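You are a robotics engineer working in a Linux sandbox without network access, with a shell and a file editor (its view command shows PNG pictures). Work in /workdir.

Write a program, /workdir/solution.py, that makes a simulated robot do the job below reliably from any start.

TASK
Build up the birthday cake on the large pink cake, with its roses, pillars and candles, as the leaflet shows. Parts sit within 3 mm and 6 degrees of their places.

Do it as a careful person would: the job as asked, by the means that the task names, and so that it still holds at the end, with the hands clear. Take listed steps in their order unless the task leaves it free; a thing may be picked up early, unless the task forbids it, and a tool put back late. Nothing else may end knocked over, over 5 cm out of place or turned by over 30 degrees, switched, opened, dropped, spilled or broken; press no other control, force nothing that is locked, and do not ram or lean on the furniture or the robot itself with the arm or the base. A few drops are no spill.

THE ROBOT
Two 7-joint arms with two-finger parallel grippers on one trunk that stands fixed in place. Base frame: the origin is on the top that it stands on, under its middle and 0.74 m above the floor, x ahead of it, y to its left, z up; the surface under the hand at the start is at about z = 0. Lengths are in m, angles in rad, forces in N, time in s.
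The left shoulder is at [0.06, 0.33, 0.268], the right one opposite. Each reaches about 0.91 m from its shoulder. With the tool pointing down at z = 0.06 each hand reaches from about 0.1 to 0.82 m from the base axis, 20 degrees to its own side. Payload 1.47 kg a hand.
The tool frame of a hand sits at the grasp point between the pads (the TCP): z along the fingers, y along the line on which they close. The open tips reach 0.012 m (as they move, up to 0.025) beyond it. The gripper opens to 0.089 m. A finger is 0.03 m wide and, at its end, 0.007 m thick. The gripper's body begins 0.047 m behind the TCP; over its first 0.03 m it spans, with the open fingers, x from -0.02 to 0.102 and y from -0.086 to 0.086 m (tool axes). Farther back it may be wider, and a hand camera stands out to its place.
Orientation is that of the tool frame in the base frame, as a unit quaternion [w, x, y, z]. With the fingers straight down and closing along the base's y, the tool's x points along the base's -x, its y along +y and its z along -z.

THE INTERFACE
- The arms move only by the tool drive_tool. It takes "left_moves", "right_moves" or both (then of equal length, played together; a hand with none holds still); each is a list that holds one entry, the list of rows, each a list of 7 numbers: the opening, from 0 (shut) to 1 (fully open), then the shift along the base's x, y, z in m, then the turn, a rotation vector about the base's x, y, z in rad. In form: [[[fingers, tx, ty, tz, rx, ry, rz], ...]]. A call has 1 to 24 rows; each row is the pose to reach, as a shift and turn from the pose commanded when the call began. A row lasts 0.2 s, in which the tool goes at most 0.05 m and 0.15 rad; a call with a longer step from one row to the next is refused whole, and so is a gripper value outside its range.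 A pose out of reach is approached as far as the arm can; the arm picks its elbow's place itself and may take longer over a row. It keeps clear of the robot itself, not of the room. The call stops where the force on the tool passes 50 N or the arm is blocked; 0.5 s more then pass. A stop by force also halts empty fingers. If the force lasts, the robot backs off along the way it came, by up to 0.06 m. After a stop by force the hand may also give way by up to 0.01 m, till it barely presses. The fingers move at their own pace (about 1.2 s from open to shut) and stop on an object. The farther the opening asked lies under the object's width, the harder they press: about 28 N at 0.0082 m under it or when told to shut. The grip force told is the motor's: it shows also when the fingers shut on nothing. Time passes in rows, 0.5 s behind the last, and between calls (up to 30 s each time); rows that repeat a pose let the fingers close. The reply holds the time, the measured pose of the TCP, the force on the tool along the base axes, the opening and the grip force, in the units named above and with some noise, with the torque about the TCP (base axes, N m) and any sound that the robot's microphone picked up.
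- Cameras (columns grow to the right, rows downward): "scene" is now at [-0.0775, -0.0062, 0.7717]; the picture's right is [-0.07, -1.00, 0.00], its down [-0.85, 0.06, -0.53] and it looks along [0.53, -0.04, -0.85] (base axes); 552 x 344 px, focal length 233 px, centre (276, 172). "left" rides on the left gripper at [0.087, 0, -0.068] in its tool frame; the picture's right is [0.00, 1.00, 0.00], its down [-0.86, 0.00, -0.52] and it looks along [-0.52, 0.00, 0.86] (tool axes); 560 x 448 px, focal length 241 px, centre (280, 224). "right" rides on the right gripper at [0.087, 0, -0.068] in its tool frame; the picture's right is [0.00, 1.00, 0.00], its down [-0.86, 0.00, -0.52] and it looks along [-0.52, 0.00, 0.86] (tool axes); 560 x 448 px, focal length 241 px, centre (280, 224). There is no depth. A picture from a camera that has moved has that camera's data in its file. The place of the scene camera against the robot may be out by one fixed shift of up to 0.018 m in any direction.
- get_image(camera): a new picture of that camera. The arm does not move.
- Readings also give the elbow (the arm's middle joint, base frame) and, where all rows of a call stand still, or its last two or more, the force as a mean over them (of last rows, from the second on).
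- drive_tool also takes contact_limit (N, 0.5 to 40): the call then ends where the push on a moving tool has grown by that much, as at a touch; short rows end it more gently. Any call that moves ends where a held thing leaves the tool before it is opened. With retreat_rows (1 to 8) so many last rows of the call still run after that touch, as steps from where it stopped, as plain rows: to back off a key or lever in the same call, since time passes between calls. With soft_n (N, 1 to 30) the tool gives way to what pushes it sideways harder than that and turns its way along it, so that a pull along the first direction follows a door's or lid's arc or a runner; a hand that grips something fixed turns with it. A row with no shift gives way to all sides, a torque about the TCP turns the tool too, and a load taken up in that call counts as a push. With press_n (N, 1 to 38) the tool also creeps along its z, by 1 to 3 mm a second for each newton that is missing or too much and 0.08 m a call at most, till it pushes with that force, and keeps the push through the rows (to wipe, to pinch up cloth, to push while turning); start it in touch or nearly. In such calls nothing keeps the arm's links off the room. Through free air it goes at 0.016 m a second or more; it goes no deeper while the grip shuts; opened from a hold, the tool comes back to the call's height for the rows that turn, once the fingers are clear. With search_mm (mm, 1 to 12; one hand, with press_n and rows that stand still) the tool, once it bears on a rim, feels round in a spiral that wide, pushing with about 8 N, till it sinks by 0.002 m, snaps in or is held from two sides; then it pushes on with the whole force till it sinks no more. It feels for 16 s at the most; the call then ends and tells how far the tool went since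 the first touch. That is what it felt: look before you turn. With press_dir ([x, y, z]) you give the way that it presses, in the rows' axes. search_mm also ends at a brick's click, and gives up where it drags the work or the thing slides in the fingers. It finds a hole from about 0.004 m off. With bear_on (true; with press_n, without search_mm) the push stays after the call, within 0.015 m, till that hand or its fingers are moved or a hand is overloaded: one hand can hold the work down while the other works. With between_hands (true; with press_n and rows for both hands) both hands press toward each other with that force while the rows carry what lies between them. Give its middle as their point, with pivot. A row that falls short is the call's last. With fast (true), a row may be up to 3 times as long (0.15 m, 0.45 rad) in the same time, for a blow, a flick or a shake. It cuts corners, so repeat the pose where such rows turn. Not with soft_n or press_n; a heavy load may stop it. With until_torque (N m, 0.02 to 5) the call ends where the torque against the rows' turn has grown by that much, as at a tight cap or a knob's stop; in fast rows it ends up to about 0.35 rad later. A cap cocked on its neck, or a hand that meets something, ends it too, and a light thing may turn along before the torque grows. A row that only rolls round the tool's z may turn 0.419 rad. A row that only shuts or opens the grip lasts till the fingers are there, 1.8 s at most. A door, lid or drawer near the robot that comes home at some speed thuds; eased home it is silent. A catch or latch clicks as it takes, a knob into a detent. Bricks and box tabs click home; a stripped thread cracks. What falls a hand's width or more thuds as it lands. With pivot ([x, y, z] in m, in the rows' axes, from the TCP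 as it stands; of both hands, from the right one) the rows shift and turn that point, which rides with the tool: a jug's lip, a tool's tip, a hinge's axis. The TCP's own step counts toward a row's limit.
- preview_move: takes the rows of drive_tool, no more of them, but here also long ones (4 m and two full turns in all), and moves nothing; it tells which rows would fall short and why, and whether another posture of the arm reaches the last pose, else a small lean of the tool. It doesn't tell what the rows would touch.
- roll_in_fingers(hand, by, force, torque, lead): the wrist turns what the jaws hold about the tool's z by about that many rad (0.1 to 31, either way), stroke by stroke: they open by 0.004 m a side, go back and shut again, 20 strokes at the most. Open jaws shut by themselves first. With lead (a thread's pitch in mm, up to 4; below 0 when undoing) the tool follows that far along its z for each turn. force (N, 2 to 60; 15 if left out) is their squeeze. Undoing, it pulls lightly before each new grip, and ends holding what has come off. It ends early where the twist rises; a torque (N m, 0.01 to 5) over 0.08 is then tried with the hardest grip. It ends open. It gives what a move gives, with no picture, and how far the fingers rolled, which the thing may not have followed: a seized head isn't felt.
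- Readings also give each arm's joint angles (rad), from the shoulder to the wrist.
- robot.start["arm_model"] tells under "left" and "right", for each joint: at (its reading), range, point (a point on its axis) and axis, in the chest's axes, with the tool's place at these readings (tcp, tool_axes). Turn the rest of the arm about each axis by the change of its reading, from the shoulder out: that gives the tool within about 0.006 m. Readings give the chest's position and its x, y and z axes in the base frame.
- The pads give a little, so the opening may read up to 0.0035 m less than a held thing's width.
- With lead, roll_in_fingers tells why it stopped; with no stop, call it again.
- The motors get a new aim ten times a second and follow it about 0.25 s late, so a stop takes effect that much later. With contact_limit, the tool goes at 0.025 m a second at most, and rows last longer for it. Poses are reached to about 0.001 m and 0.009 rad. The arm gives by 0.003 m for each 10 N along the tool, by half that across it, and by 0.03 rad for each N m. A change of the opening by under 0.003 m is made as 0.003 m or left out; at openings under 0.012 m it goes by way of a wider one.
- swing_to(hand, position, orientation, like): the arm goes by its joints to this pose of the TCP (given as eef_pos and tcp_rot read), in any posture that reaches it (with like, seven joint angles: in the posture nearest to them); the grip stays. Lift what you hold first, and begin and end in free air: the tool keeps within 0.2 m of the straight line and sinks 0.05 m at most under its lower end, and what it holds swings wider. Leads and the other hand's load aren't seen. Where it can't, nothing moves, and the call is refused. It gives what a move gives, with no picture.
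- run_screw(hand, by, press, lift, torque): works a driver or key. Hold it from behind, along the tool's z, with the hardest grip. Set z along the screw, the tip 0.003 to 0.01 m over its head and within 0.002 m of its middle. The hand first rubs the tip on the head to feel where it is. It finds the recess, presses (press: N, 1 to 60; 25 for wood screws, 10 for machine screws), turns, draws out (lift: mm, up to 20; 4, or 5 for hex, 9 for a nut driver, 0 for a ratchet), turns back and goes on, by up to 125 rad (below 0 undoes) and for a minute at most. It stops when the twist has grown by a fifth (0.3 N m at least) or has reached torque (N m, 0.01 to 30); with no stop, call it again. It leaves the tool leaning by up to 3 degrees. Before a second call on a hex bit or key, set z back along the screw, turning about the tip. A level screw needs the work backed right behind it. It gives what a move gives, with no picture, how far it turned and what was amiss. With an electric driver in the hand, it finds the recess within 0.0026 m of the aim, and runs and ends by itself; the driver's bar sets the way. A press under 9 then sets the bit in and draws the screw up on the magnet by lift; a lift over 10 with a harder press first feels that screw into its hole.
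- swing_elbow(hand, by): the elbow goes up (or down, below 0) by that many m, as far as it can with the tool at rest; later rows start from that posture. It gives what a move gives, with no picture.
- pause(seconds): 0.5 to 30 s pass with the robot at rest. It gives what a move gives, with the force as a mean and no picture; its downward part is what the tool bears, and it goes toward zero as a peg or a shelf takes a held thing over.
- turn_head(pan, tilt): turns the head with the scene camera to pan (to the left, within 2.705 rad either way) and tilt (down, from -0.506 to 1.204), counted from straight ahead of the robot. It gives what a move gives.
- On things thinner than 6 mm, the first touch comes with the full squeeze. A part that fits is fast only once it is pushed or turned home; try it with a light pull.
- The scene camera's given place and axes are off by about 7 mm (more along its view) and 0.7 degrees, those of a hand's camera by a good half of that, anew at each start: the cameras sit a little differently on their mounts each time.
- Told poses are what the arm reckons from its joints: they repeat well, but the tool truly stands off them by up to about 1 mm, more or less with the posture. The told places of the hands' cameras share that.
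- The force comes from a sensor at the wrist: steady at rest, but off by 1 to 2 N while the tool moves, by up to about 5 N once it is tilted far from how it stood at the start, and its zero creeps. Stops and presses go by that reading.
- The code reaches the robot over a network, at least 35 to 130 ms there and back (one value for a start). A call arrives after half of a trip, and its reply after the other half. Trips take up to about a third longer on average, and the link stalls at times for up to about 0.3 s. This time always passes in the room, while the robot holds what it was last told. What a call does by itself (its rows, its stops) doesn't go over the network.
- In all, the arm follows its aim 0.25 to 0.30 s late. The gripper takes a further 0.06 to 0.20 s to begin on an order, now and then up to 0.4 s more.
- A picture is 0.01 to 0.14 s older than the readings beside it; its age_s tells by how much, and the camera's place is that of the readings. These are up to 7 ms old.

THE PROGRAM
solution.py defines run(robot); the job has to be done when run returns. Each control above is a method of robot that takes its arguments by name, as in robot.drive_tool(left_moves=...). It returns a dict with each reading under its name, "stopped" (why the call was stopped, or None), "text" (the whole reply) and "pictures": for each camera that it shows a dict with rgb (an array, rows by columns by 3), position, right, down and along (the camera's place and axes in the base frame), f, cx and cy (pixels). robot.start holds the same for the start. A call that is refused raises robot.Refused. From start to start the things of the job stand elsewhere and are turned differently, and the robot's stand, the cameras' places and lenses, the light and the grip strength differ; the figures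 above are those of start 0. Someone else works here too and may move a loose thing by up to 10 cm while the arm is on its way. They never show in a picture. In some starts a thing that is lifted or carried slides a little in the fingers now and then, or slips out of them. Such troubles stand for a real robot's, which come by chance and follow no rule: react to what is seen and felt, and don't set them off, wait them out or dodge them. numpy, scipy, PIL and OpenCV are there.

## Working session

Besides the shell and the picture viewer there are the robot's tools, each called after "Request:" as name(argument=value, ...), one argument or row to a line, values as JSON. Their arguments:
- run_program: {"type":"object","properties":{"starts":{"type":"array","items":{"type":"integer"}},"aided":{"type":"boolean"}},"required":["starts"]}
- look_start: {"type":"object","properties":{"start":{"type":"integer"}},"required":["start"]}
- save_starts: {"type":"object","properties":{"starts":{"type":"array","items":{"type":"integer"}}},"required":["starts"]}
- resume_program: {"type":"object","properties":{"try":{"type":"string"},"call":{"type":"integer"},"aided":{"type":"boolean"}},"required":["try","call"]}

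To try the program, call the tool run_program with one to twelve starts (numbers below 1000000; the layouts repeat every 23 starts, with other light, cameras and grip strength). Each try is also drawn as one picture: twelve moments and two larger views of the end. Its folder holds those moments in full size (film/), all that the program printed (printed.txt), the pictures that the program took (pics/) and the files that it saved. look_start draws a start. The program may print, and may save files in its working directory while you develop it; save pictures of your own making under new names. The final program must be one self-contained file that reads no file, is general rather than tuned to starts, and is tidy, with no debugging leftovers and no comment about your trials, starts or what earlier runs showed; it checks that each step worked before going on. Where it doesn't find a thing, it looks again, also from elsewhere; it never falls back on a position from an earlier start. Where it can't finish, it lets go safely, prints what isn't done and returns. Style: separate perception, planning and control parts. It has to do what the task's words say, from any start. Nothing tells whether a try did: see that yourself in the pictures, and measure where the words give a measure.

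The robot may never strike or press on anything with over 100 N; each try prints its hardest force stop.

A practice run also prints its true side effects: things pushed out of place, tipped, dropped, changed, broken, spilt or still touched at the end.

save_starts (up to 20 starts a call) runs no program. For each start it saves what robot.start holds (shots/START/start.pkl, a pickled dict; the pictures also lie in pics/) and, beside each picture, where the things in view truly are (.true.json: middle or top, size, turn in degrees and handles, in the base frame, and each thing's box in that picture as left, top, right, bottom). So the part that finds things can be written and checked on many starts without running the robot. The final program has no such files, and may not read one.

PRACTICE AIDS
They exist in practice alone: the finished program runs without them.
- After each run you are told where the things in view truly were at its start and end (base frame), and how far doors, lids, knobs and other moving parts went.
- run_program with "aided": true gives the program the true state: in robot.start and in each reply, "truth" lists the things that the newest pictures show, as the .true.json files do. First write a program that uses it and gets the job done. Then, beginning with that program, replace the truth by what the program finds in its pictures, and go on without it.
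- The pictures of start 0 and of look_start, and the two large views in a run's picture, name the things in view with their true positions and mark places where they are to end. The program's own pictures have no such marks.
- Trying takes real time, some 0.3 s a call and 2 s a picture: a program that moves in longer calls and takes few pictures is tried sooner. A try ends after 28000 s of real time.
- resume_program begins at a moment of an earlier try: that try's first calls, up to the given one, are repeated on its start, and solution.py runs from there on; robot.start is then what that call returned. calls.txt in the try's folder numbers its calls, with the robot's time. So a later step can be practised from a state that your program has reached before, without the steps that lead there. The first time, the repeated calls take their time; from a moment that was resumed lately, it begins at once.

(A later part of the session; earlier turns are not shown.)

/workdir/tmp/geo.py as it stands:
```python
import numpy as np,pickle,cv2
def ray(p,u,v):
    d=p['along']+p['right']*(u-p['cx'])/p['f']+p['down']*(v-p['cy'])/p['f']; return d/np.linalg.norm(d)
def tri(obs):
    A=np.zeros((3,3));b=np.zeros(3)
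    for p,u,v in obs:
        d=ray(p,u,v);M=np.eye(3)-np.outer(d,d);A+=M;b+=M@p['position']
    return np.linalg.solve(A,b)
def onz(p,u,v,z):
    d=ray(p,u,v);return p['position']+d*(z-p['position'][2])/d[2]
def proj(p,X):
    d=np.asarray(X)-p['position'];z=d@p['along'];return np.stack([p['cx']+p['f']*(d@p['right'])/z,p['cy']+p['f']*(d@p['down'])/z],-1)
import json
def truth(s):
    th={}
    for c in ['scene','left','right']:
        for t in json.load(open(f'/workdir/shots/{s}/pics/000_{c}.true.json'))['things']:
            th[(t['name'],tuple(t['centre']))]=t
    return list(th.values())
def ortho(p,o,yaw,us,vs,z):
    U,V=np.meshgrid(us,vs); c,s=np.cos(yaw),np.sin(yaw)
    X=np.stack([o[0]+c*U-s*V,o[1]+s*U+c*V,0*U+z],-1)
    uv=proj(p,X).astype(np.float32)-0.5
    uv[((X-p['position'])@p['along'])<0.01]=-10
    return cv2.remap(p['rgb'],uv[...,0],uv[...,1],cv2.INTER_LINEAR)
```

View /workdir/tmp/m.png

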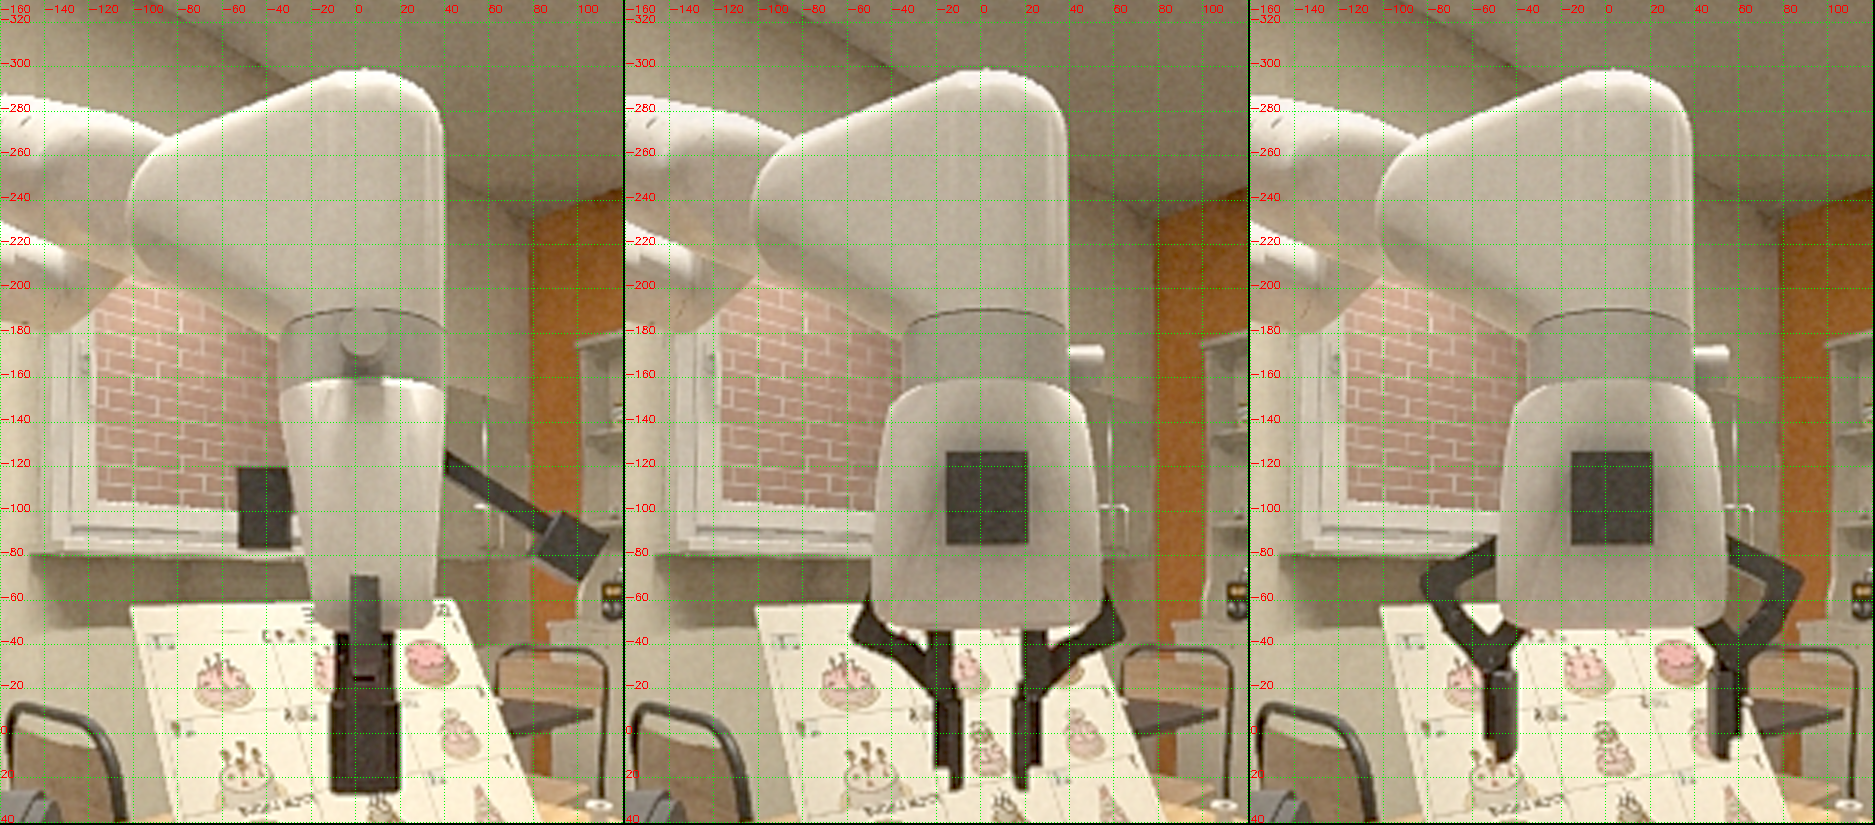

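View /workdir/tmp/m2.png

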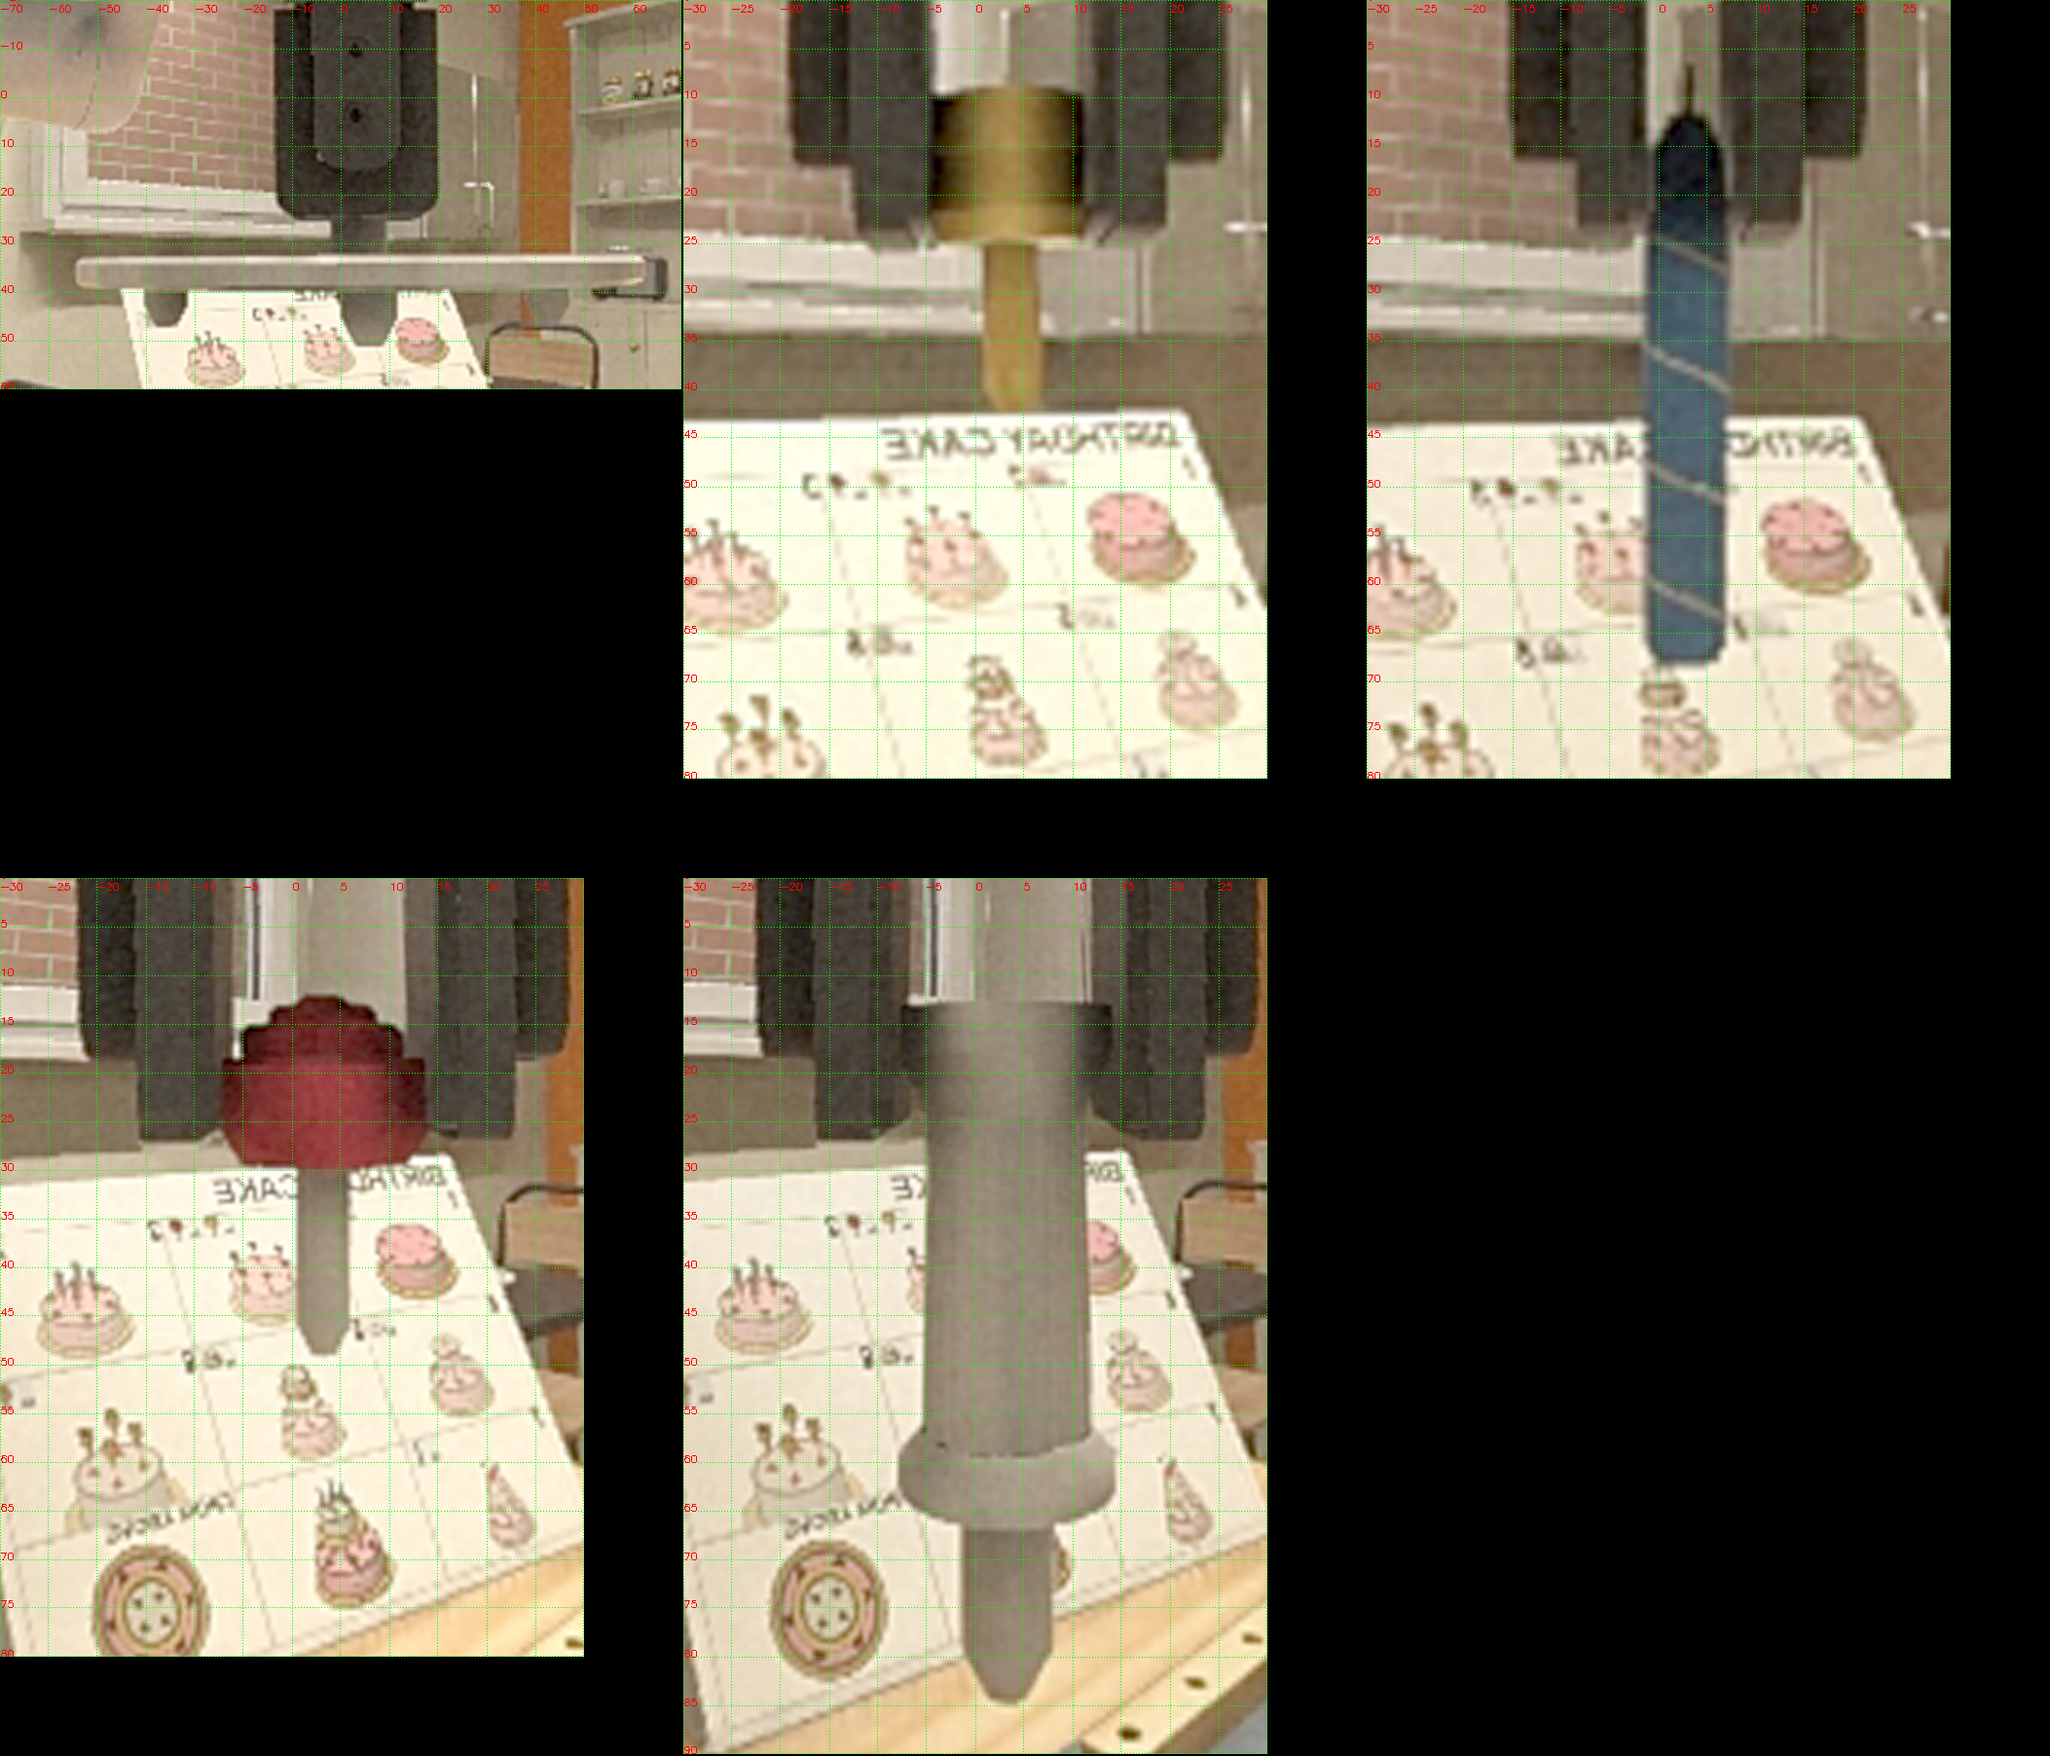

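```bash
cd /workdir
python3 - <<'E'
import sys;sys.path.insert(0,'tmp')
from geo import *
np.set_printoptions(precision=2,suppress=True,linewidth=200)
for s in range(0,20,1):
    d=pickle.load(open(f'shots/{s}/start.pkl','rb'))
    T=truth(s);t=[t for t in T if 'small' in t['name']][0];b=[t for t in T if 'large' in t['name']][0]
    y=np.radians(t['yaw']);Rm=np.array([[np.cos(y),-np.sin(y)],[np.sin(y),np.cos(y)]])
    out=f'{s:2d}'
    for c in ['scene','left','right']:
        p=d['pictures'][c];out+=f' | f{p["f"]:.0f}'
        for X in [[*(t['centre'][:2]+Rm@[-0.13,0.05]),0.01],[*(t['centre'][:2]+Rm@[-0.2,0.14]),0],[*b['centre'][:2],0.087]]:
            u,v=proj(p,X).astype(int)
            if 3<u<p['rgb'].shape[1]-4 and 3<v<(270 if c!='scene' else 340):
                m=p['rgb'][v-2:v+3,u-2:u+3].reshape(-1,3).mean(0); out+=f' {m[1]:3.0f}({np.log(m[0]/m[1]):+.2f},{np.log(m[2]/m[1]):+.2f})'
            else: out+=' '*17
    print(out)
E
```

```text
 0 | f233 114(-0.04,-0.01) 151(+0.22,-0.38) 167(+0.35,+0.01) | f241 145(+0.01,-0.04) 191(+0.25,-0.44) 225(+0.12,-0.03) | f241                                   187(+0.26,-0.01)
 1 | f231  88(+0.01,-0.07) 146(+0.25,-0.42) 154(+0.43,-0.05) | f241 151(-0.08,+0.04)                  229(+0.10,+0.03) | f241 118(-0.05,+0.01) 165(+0.21,-0.34) 181(+0.31,+0.02)
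 2 | f238  98(-0.05,-0.02) 152(+0.23,-0.43) 148(+0.41,-0.01) | f241 139(-0.03,-0.02) 196(+0.19,-0.37) 193(+0.25,-0.01) | f241 121(-0.06,+0.01) 170(+0.25,-0.44) 188(+0.26,+0.01)
 3 | f274 123(-0.04,-0.03) 166(+0.20,-0.35) 174(+0.34,-0.01) | f241 156(-0.02,-0.04) 199(+0.23,-0.42) 231(+0.10,-0.03) | f241 138(-0.03,-0.05)                  203(+0.22,-0.02)
 4 | f230  89(-0.06,+0.01) 126(+0.23,-0.39) 128(+0.41,+0.03) | f241 141(-0.06,+0.00) 212(+0.17,-0.30) 186(+0.31,+0.02) | f241 184(+0.25,-0.01)                  183(+0.32,+0.01)
 5 | f280 121(-0.06,-0.00) 186(+0.16,-0.31) 172(+0.30,+0.02) | f241 124(-0.08,+0.01)                  180(+0.13,+0.01) | f241                                                   
 6 | f216  99(-0.07,+0.01) 191(+0.10,-0.23) 178(+0.36,+0.01) | f241 135(-0.09,+0.01) 187(+0.19,-0.39) 225(+0.12,+0.02) | f241 135(-0.08,+0.03) 188(+0.24,-0.43) 235(+0.08,+0.01)
 7 | f219 118(-0.09,+0.04) 171(+0.17,-0.29) 181(+0.30,+0.04) | f241 142(-0.09,+0.05)                  217(+0.16,+0.05) | f241 116(-0.07,+0.01) 181(+0.17,-0.29) 177(+0.31,+0.01)
 8 | f281 125(-0.03,-0.04) 198(+0.20,-0.35) 183(+0.33,-0.03) | f241 138(-0.05,-0.02)                  216(+0.17,-0.01) | f241                                                   
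 9 | f254 114(-0.02,-0.04) 191(+0.20,-0.35) 183(+0.31,-0.02) | f241 134(-0.04,-0.02) 202(+0.15,-0.37) 211(+0.15,-0.01) | f241                                                   
10 | f263 125(-0.01,-0.04) 174(+0.24,-0.40) 180(+0.35,-0.02) | f241 131(-0.03,-0.01) 161(+0.26,-0.48) 199(+0.17,-0.01) | f241                                                   
11 | f217  88(-0.05,+0.01) 107(+0.22,-0.38) 144(+0.41,+0.02) | f241 137(-0.04,-0.02) 190(+0.21,-0.37) 211(+0.19,-0.00) | f241 129(-0.09,+0.02) 179(+0.18,-0.37) 215(+0.17,+0.02)
12 | f217 145(-0.00,-0.15) 156(+0.21,-0.39) 172(+0.31,-0.01) | f241 139(+0.02,-0.04) 170(+0.32,-0.51) 213(+0.18,-0.02) | f241 115(-0.06,-0.01) 165(+0.22,-0.41) 189(+0.30,-0.00)
13 | f237 113(-0.02,-0.02) 168(+0.23,-0.36) 188(+0.30,-0.01) | f241 140(-0.02,+0.01) 169(+0.28,-0.45) 231(+0.09,+0.01) | f241 141(-0.05,-0.01) 186(+0.22,-0.39) 237(+0.07,-0.00)
14 | f230 104(-0.04,-0.01) 139(+0.23,-0.39) 159(+0.38,+0.01) | f241 145(-0.08,+0.02) 178(+0.22,-0.42) 219(+0.15,+0.01) | f241 120(-0.12,+0.04)                  180(+0.29,+0.04)
15 | f238 144(-0.07,+0.00) 192(+0.17,-0.34) 201(+0.23,+0.02) | f241 139(-0.04,-0.01) 170(+0.25,-0.47) 218(+0.16,-0.01) | f241 139(-0.07,+0.01) 211(+0.15,-0.28) 216(+0.16,+0.02)
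16 | f248 109(-0.08,+0.02) 143(+0.20,-0.37) 176(+0.30,+0.02) | f241 129(-0.06,-0.03)                  196(+0.18,-0.02) | f241 120(-0.07,-0.02)                  182(+0.30,-0.01)
17 | f226 121(-0.07,-0.01) 161(+0.18,-0.33) 177(+0.31,+0.02) | f241 146(-0.09,+0.03) 191(+0.21,-0.40) 244(+0.04,+0.03) | f241 115(-0.03,-0.01) 159(+0.24,-0.38) 197(+0.26,-0.00)
18 | f274 112(-0.03,-0.05) 160(+0.23,-0.40) 190(+0.29,-0.00) | f241 141(-0.02,-0.02) 197(+0.24,-0.41) 230(+0.10,-0.02) | f241 123(-0.03,-0.03) 177(+0.23,-0.37) 199(+0.24,-0.02)
19 | f230 105(-0.13,+0.06) 132(+0.17,-0.37) 166(+0.33,+0.06) | f241 122(-0.07,+0.02) 154(+0.19,-0.32) 181(+0.27,+0.04) | f241 115(-0.22,+0.10) 156(+0.10,-0.37) 182(+0.17,+0.10)
```

```bash
cd /workdir; ls; ls tmp runs; cat tmp/kin.py tmp/base.py tmp/geo.py
```

```text
pics
runs
shots
solution.py
start0
tmp
runs:
002_start1
003_start0
004_start0
005_start0
006_start0
007_start0
008_start0
009_start0

tmp:
base.py
geo.py
kin.py
l0.png
l1.png
m.png
m2.png
mont.py
planeview.py
s.png
tile.py
import numpy as np
from scipy.spatial.transform import Rotation as Rot
class Chain:
    def __init__(s,model,start):
        C=np.array(start['chest axes']).T; c=np.array(start['chest position'])
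        s.q0=np.array(model['at']); s.lo,s.hi=np.array(model['range']).T
        s.P=np.array(model['point'])@C.T+c; A=np.array(model['axis'])@C.T; s.A=A/np.linalg.norm(A,axis=1)[:,None]
        s.tcp=C@model['tcp']+c; s.R0=Rot.from_matrix(C@np.array(model['tool_axes']).T).as_matrix()
        s.K=np.array([np.cross(np.eye(3),a) for a in s.A]); s.K2=s.K@s.K
    def fk(s,q):
        q=np.atleast_2d(q)-s.q0; n=len(q); R=np.tile(np.eye(3),(n,1,1)); t=np.zeros((n,3)); P=np.empty((n,7,3));A=np.empty((n,7,3))
        for j in range(7):
            P[:,j]=R@s.P[j]+t; A[:,j]=R@s.A[j]
            R=R@(np.eye(3)+np.sin(q[:,j,None,None])*s.K[j]+(1-np.cos(q[:,j,None,None]))*s.K2[j]); t=P[:,j]-R@s.P[j]
        return R@s.tcp+t,R@s.R0,P,A
    def ik(s,p,R,q,it=40,pull=None):
        q=np.array(np.atleast_2d(q),float)
        for i in range(it):
            p1,R1,P,A=s.fk(q)
            e=np.hstack([p-p1,0.3*Rot.from_matrix(R@R1.transpose(0,2,1)).as_rotvec()])
            J=np.concatenate([np.cross(A,p1[:,None]-P),0.3*A],2).transpose(0,2,1)
            Jp=J.transpose(0,2,1)@np.linalg.inv(J@J.transpose(0,2,1)+1e-4*np.eye(6))
            dq=(Jp@e[...,None])[...,0]
            if pull is not None and i<it-8:
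                g=np.zeros_like(q); g[:,2]=(pull-q[:,2])*0.7
                dq+=g-(Jp@(J@g[...,None]))[...,0]
            dq*=np.minimum(1,0.4/np.maximum(np.abs(dq).max(1),1e-9))[:,None]
            q=np.clip(q+dq,s.lo+0.05,s.hi-0.05)
        return q,np.linalg.norm(e,axis=1)
import numpy as np, cv2, pickle
from scipy.spatial.transform import Rotation as Rot
def q2R(q): return Rot.from_quat([q[1],q[2],q[3],q[0]]).as_matrix()
def R2q(R):
    q=Rot.from_matrix(R).as_quat(); return [q[3],q[0],q[1],q[2]]
def unit(v): v=np.asarray(v,float); return v/np.linalg.norm(v)
CAMP=np.array([0.087,0,-0.068]); CAMR=np.array([[0,1,0],[-0.8558,0,-0.5172],[-0.5172,0,0.8558]]).T
def down(yaw): return Rot.from_euler('z',yaw).as_matrix()@np.diag([-1.,1,-1])
class Bot:
    def __init__(s,robot):
        s.r=robot; s.last=robot.start; s.op={'left':1.,'right':1.}; s.n=0
    def pose(s,h): return np.array(s.last[h+'_eef_pos']),q2R(s.last[h+'_tcp_rot'])
    def move(s,h,p,R=None,op=None,step=0.045,**kw):
        for it in range(6):
            p0,R0=s.pose(h)
            if R is None: R=R0
            if op is not None: s.op[h]=op
            d=np.array(p)-p0; w=Rot.from_matrix(R@R0.T).as_rotvec()
            n=int(max(1,np.ceil(np.linalg.norm(d)/step),np.ceil(np.linalg.norm(w)/0.14)))
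            rows=[[s.op[h],*(d*i/n),*(w*i/n)] for i in range(1,min(n,24)+1)]
            s.last=s.r.drive_tool(**{h+'_moves':[[[float(x) for x in r] for r in rows]]},**kw)
            if n<=24 or s.last['stopped']: break
        p1,R1=s.pose(h)
        print('move',h,np.round(p,3),'err',np.round((p1-p)*1000,1),np.round(np.linalg.norm(Rot.from_matrix(R@R1.T).as_rotvec()),3),s.last['stopped'],s.last[h+'_joint angles'])
        return s.last
    def look(s,h,eye,target,up=(0,0,1)):
        z=unit(np.array(target)-eye); x=unit(np.cross(z,up)); y=np.cross(z,x)
        R=np.array([x,y,z]).T@CAMR.T
        s.move(h,np.array(eye)-R@CAMP,R)
    def snap(s,h,name):
        o=s.r.get_image(camera=h); pic=o['pictures'][h]
        pickle.dump({'pic':pic,'truth':o.get('truth'),'pos':s.last.get(h+'_eef_pos'),'rot':s.last.get(h+'_tcp_rot')},open(f'{name}.pkl','wb'))
        cv2.imwrite(f'{name}.png',pic['rgb'][:,:,::-1]); return o
def tilted(yaw,tilt):
    # tilt>0: camera on the upper side, fingers pointing toward yaw
    return Rot.from_rotvec(np.array([np.sin(yaw),-np.cos(yaw),0])*tilt).as_matrix()@down(yaw+np.pi)
def grip(b,h,w,rows=1):
    b.op[h]=w/0.089
    b.last=b.r.drive_tool(**{h+'_moves':[[[b.op[h],0,0,0,0,0,0]]*rows]})
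    print('grip',w,b.last[h+'_opening'],b.last[h+'_finger_force'],b.last['stopped'])
def rel(b,h,d,n=1,hold=2,**kw):
    d=np.array(d,float)
    rows=[[b.op[h],*(d*i/n),0,0,0] for i in range(1,n+1)]; rows+=[rows[-1]]*hold
    b.last=b.r.drive_tool(**{h+'_moves':[[[float(x) for x in r] for r in rows]]},**kw)
    L=b.last
    extra={k:v for k,v in L.items() if not k.startswith(('left_','right_','chest','head','truth','text','pictures','clock')) and v is not None and 'allow' not in k}
    print('  rel',L[h+'_eef_pos'],L[h+'_force'],L[h+'_wrist_torque'],L[h+'_opening'],L[h+'_finger_force'],extra)
def tr(b,name,near=None):
    T=b.r.get_image(camera='scene')['truth']
    L=[t for t in T if name in t['name']]
    if near is not None and L: L=[min(L,key=lambda t:np.linalg.norm(np.array(t['centre'][:2])-near[:2]))]
    print('TRUTH',[(t['centre'],t['yaw'],t['tilt']) for t in L])
def swing(b,h,p,R,pull=0.,seed=None):
    c=Chain(b.r.start['arm_model'][h],b.r.start)
    sg=1 if h=='right' else -1
    az=np.arctan2(p[1]+0.33*sg,p[0]-0.06)*sg
    seeds=[[az,0,0,1.8,j5,j6,j7] for j5,j6 in [(0,1.2),(1.2,1.2),(-1.2,1.2),(0,-0.3)] for j7 in (-2.2,0,2.2)]
    q,e=c.ik(np.array(p),R,seeds,pull=pull,it=60)
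    cost=e*1000+np.abs(q[:,2]-pull)+0.3*np.abs(q[:,4])+0.1*np.abs(q[:,6]-b.last[h+'_joint angles'][6])+2*np.maximum(np.abs(q[:,6])-2.6,0)
    q=q[np.argmin(cost)]
    t0=b.last['clock']
    try:
        b.last=b.r.swing_to(hand=h,position=[float(x) for x in p],orientation=[float(x) for x in R2q(R)],like=[float(x) for x in q])
    except b.r.Refused as ex:
        print('REFUSED',h,np.round(p,3),np.round(q,2),ex); return
    p1,R1=b.pose(h)
    print('swing',h,np.round(q,2),'got',b.last[h+'_joint angles'],'err',np.round((p1-p)*1000,1),np.round(np.linalg.norm(Rot.from_matrix(R@R1.T).as_rotvec()),3),b.last['stopped'],round(b.last['clock']-t0,1))
import numpy as np,pickle,cv2
def ray(p,u,v):
    d=p['along']+p['right']*(u-p['cx'])/p['f']+p['down']*(v-p['cy'])/p['f']; return d/np.linalg.norm(d)
def tri(obs):
    A=np.zeros((3,3));b=np.zeros(3)
    for p,u,v in obs:
        d=ray(p,u,v);M=np.eye(3)-np.outer(d,d);A+=M;b+=M@p['position']
    return np.linalg.solve(A,b)
def onz(p,u,v,z):
    d=ray(p,u,v);return p['position']+d*(z-p['position'][2])/d[2]
def proj(p,X):
    d=np.asarray(X)-p['position'];z=d@p['along'];return np.stack([p['cx']+p['f']*(d@p['right'])/z,p['cy']+p['f']*(d@p['down'])/z],-1)
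import json
def truth(s):
    th={}
    for c in ['scene','left','right']:
        for t in json.load(open(f'/workdir/shots/{s}/pics/000_{c}.true.json'))['things']:
            th[(t['name'],tuple(t['centre']))]=t
    return list(th.values())
def ortho(p,o,yaw,us,vs,z):
    U,V=np.meshgrid(us,vs); c,s=np.cos(yaw),np.sin(yaw)
    X=np.stack([o[0]+c*U-s*V,o[1]+s*U+c*V,0*U+z],-1)
    uv=proj(p,X).astype(np.float32)-0.5
    uv[((X-p['position'])@p['along'])<0.01]=-10
    return cv2.remap(p['rgb'],uv[...,0],uv[...,1],cv2.INTER_LINEAR)
```

View /workdir/start0/pics/000_scene.png

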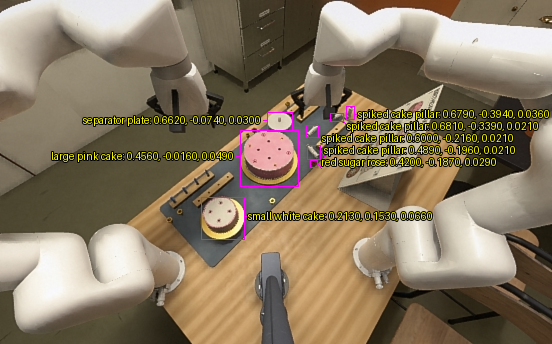

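```bash
cd /workdir; ls runs/*/ | head -150; ls pics; cat tmp/tile.py; cat solution.py | tail -40
```

```text
runs/002_start1/:
pics

runs/003_start0/:
calls.txt
film
film.png
leaf0.pkl
leaf0.png
leaf1.pkl
leaf1.png
pics
printed.txt
solution.py

runs/004_start0/:
calls.txt
film
film.png
leaf00.pkl
leaf00.png
leaf01.pkl
leaf01.png
leaf02.pkl
leaf02.png
leaf10.pkl
leaf10.png
leaf11.pkl
leaf11.png
leaf12.pkl
leaf12.png
leaf20.pkl
leaf20.png
leaf21.pkl
leaf21.png
leaf22.pkl
leaf22.png
pics
printed.txt
solution.py

runs/005_start0/:
cake.pkl
cake.png
calls.txt
candles.pkl
candles.png
film
film.png
holder.pkl
holder.png
holder2.pkl
holder2.png
pics
pil.pkl
pil.png
plate.pkl
plate.png
printed.txt
rose.pkl
rose.png
rose2.pkl
rose2.png
small.pkl
small.png
smallside.pkl
smallside.png
solution.py

runs/006_start0/:
calls.txt
film
film.png
pics
pillar_held.pkl
pillar_held.png
pillar_in.pkl
pillar_in.png
pillar_over.pkl
pillar_over.png
pillar_pre.pkl
pillar_pre.png
pillar_side.pkl
pillar_side.png
printed.txt
rose_held.pkl
rose_held.png
rose_in.pkl
rose_in.png
rose_over.pkl
rose_over.png
rose_pre.pkl
rose_pre.png
rose_side.pkl
rose_side.png
solution.py

runs/007_start0/:
calls.txt
film
film.png
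pics
pillar_held.pkl
pillar_held.png
pillar_in.pkl
pillar_in.png
pillar_over.pkl
pillar_over.png
pillar_pre.pkl
pillar_pre.png
pillar_side.pkl
pillar_side.png
printed.txt
rose_held.pkl
rose_held.png
rose_in.pkl
rose_in.png
rose_over.pkl
rose_over.png
rose_pre.pkl
rose_pre.png
rose_side.pkl
rose_side.png
solution.py

runs/008_start0/:
calls.txt
candle_held.pkl
candle_held.png
candle_pre.pkl
candle_pre.png
candle_side.pkl
candle_side.png
film
film.png
g_back.pkl
g_back.png
g_back2.pkl
g_back2.png
g_front.pkl
g_front.png
g_side.pkl
g_side.png
g_side2.pkl
g_side2.png
holder_held.pkl
holder_held.png
holder_pre.pkl
holder_pre.png
holder_side.pkl
import cv2,numpy as np,sys
def tile(ims,cols,scale=1.5,out='/workdir/tmp/m.png'):
    ims=[cv2.resize(i,None,fx=scale,fy=scale,interpolation=cv2.INTER_CUBIC) for i in ims]
    H=max(i.shape[0] for i in ims);W=max(i.shape[1] for i in ims)
    ims=[cv2.copyMakeBorder(i,0,H-i.shape[0]+2,0,W-i.shape[1]+2,0) for i in ims]
    while len(ims)%cols: ims.append(ims[0]*0)
    cv2.imwrite(out,np.vstack([np.hstack(ims[i:i+cols]) for i in range(0,len(ims),cols)]))
if __name__=='__main__':
    tile([cv2.imread(f) for f in sys.argv[4:]],int(sys.argv[2]),float(sys.argv[3]),sys.argv[1])
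    b.snap('left','g_side2')
    swing(b,'right',[0.45,-0.0,0.22],down(np.pi/2))
    b.snap('left','g_back')
    grip(b,'right',0.089)
    b.snap('left','g_back2')
    p=[0.662,-0.074]
    swing(b,'right',[*p,0.2],down(np.pi))
    b.move('right',[*p,0.049+0.008],down(np.pi),op=0.4)
    grip(b,'right',0.0)
    rel(b,'right',[0,0,0.25],6)
    b.move('right',cam+[0,-0.16,0.035],down(np.pi))
    b.snap('left','plate_side')
    b.move('right',cam+[0,-0.16,0.12],down(np.pi))
    b.snap('left','plate_under')
    b.move('right',[*p,0.25],down(np.pi))
    b.move('right',[*p,0.049+0.009],down(np.pi))
    grip(b,'right',0.04)
    rel(b,'right',[0,0,0.25],6)
    for name,p,top in [('holder',[0.264,-0.017],0.043),('candle',[0.392,0.219],0.067)]:
        if name=='candle':
            b.move('left',[0.45,0.45,0.34],tilted(-np.pi/2,1.5))
        swing(b,'right',[*p,0.3],down(-np.pi*0.75))
        b.move('right',[*p,top+0.04],down(-np.pi*0.75),op=0.4)
        b.move('right',[*p,top+0.011],down(-np.pi*0.75))
        b.snap('right',name+'_pre')
        grip(b,'right',0.0)
        rel(b,'right',[0,0,0.01],1)
        rel(b,'right',[0,0,0.24],6)
        b.snap('right',name+'_held')
        swing(b,'right',[0.45,-0.1,0.33],down(np.pi/2))
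        if name=='candle': b.move('left',[0.45,0.25,0.24],tilted(-np.pi/2,2.05))
        b.move('right',cam+[0,-0.11,0.04],down(np.pi/2))
        b.snap('left',name+'_side')
        b.move('right',[0.45,-0.1,0.33],down(np.pi/2))
        if name=='holder':
            swing(b,'right',[*p,0.3],down(-np.pi*0.75))
            b.move('right',[*p,top+0.03],down(-np.pi*0.75))
            b.move('right',[*p,top+0.012],down(-np.pi*0.75))
            grip(b,'right',0.035)
            rel(b,'right',[0,0,0.24],6)
```

```bash
cd /workdir; python3 tmp/tile.py tmp/m.png 3 1.0 runs/003_start0/leaf0.png runs/003_start0/leaf1.png runs/004_start0/leaf11.png runs/005_start0/cake.png runs/005_start0/small.png runs/005_start0/smallside.png runs/005_start0/plate.png runs/005_start0/candles.png runs/005_start0/pil.png; ls runs/008_start0 runs/009_start0
```

```text
runs/008_start0:
calls.txt
candle_held.pkl
candle_held.png
candle_pre.pkl
candle_pre.png
candle_side.pkl
candle_side.png
film
film.png
g_back.pkl
g_back.png
g_back2.pkl
g_back2.png
g_front.pkl
g_front.png
g_side.pkl
g_side.png
g_side2.pkl
g_side2.png
holder_held.pkl
holder_held.png
holder_pre.pkl
holder_pre.png
holder_side.pkl
holder_side.png
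pics
plate_held.pkl
plate_held.png
plate_pre.pkl
plate_pre.png
plate_side.pkl
plate_side.png
plate_under.pkl
plate_under.png
printed.txt
solution.py
stand.pkl
stand.png

runs/009_start0:
calls.txt
candle_held.pkl
candle_held.png
candle_pre.pkl
candle_pre.png
candle_side.pkl
candle_side.png
film
film.png
g_back.pkl
g_back.png
g_back2.pkl
g_back2.png
g_side.pkl
g_side.png
g_side2.pkl
g_side2.png
holder_held.pkl
holder_held.png
holder_pre.pkl
holder_pre.png
holder_side.pkl
holder_side.png
pics
plate_side.pkl
plate_side.png
plate_under.pkl
plate_under.png
printed.txt
solution.py
```

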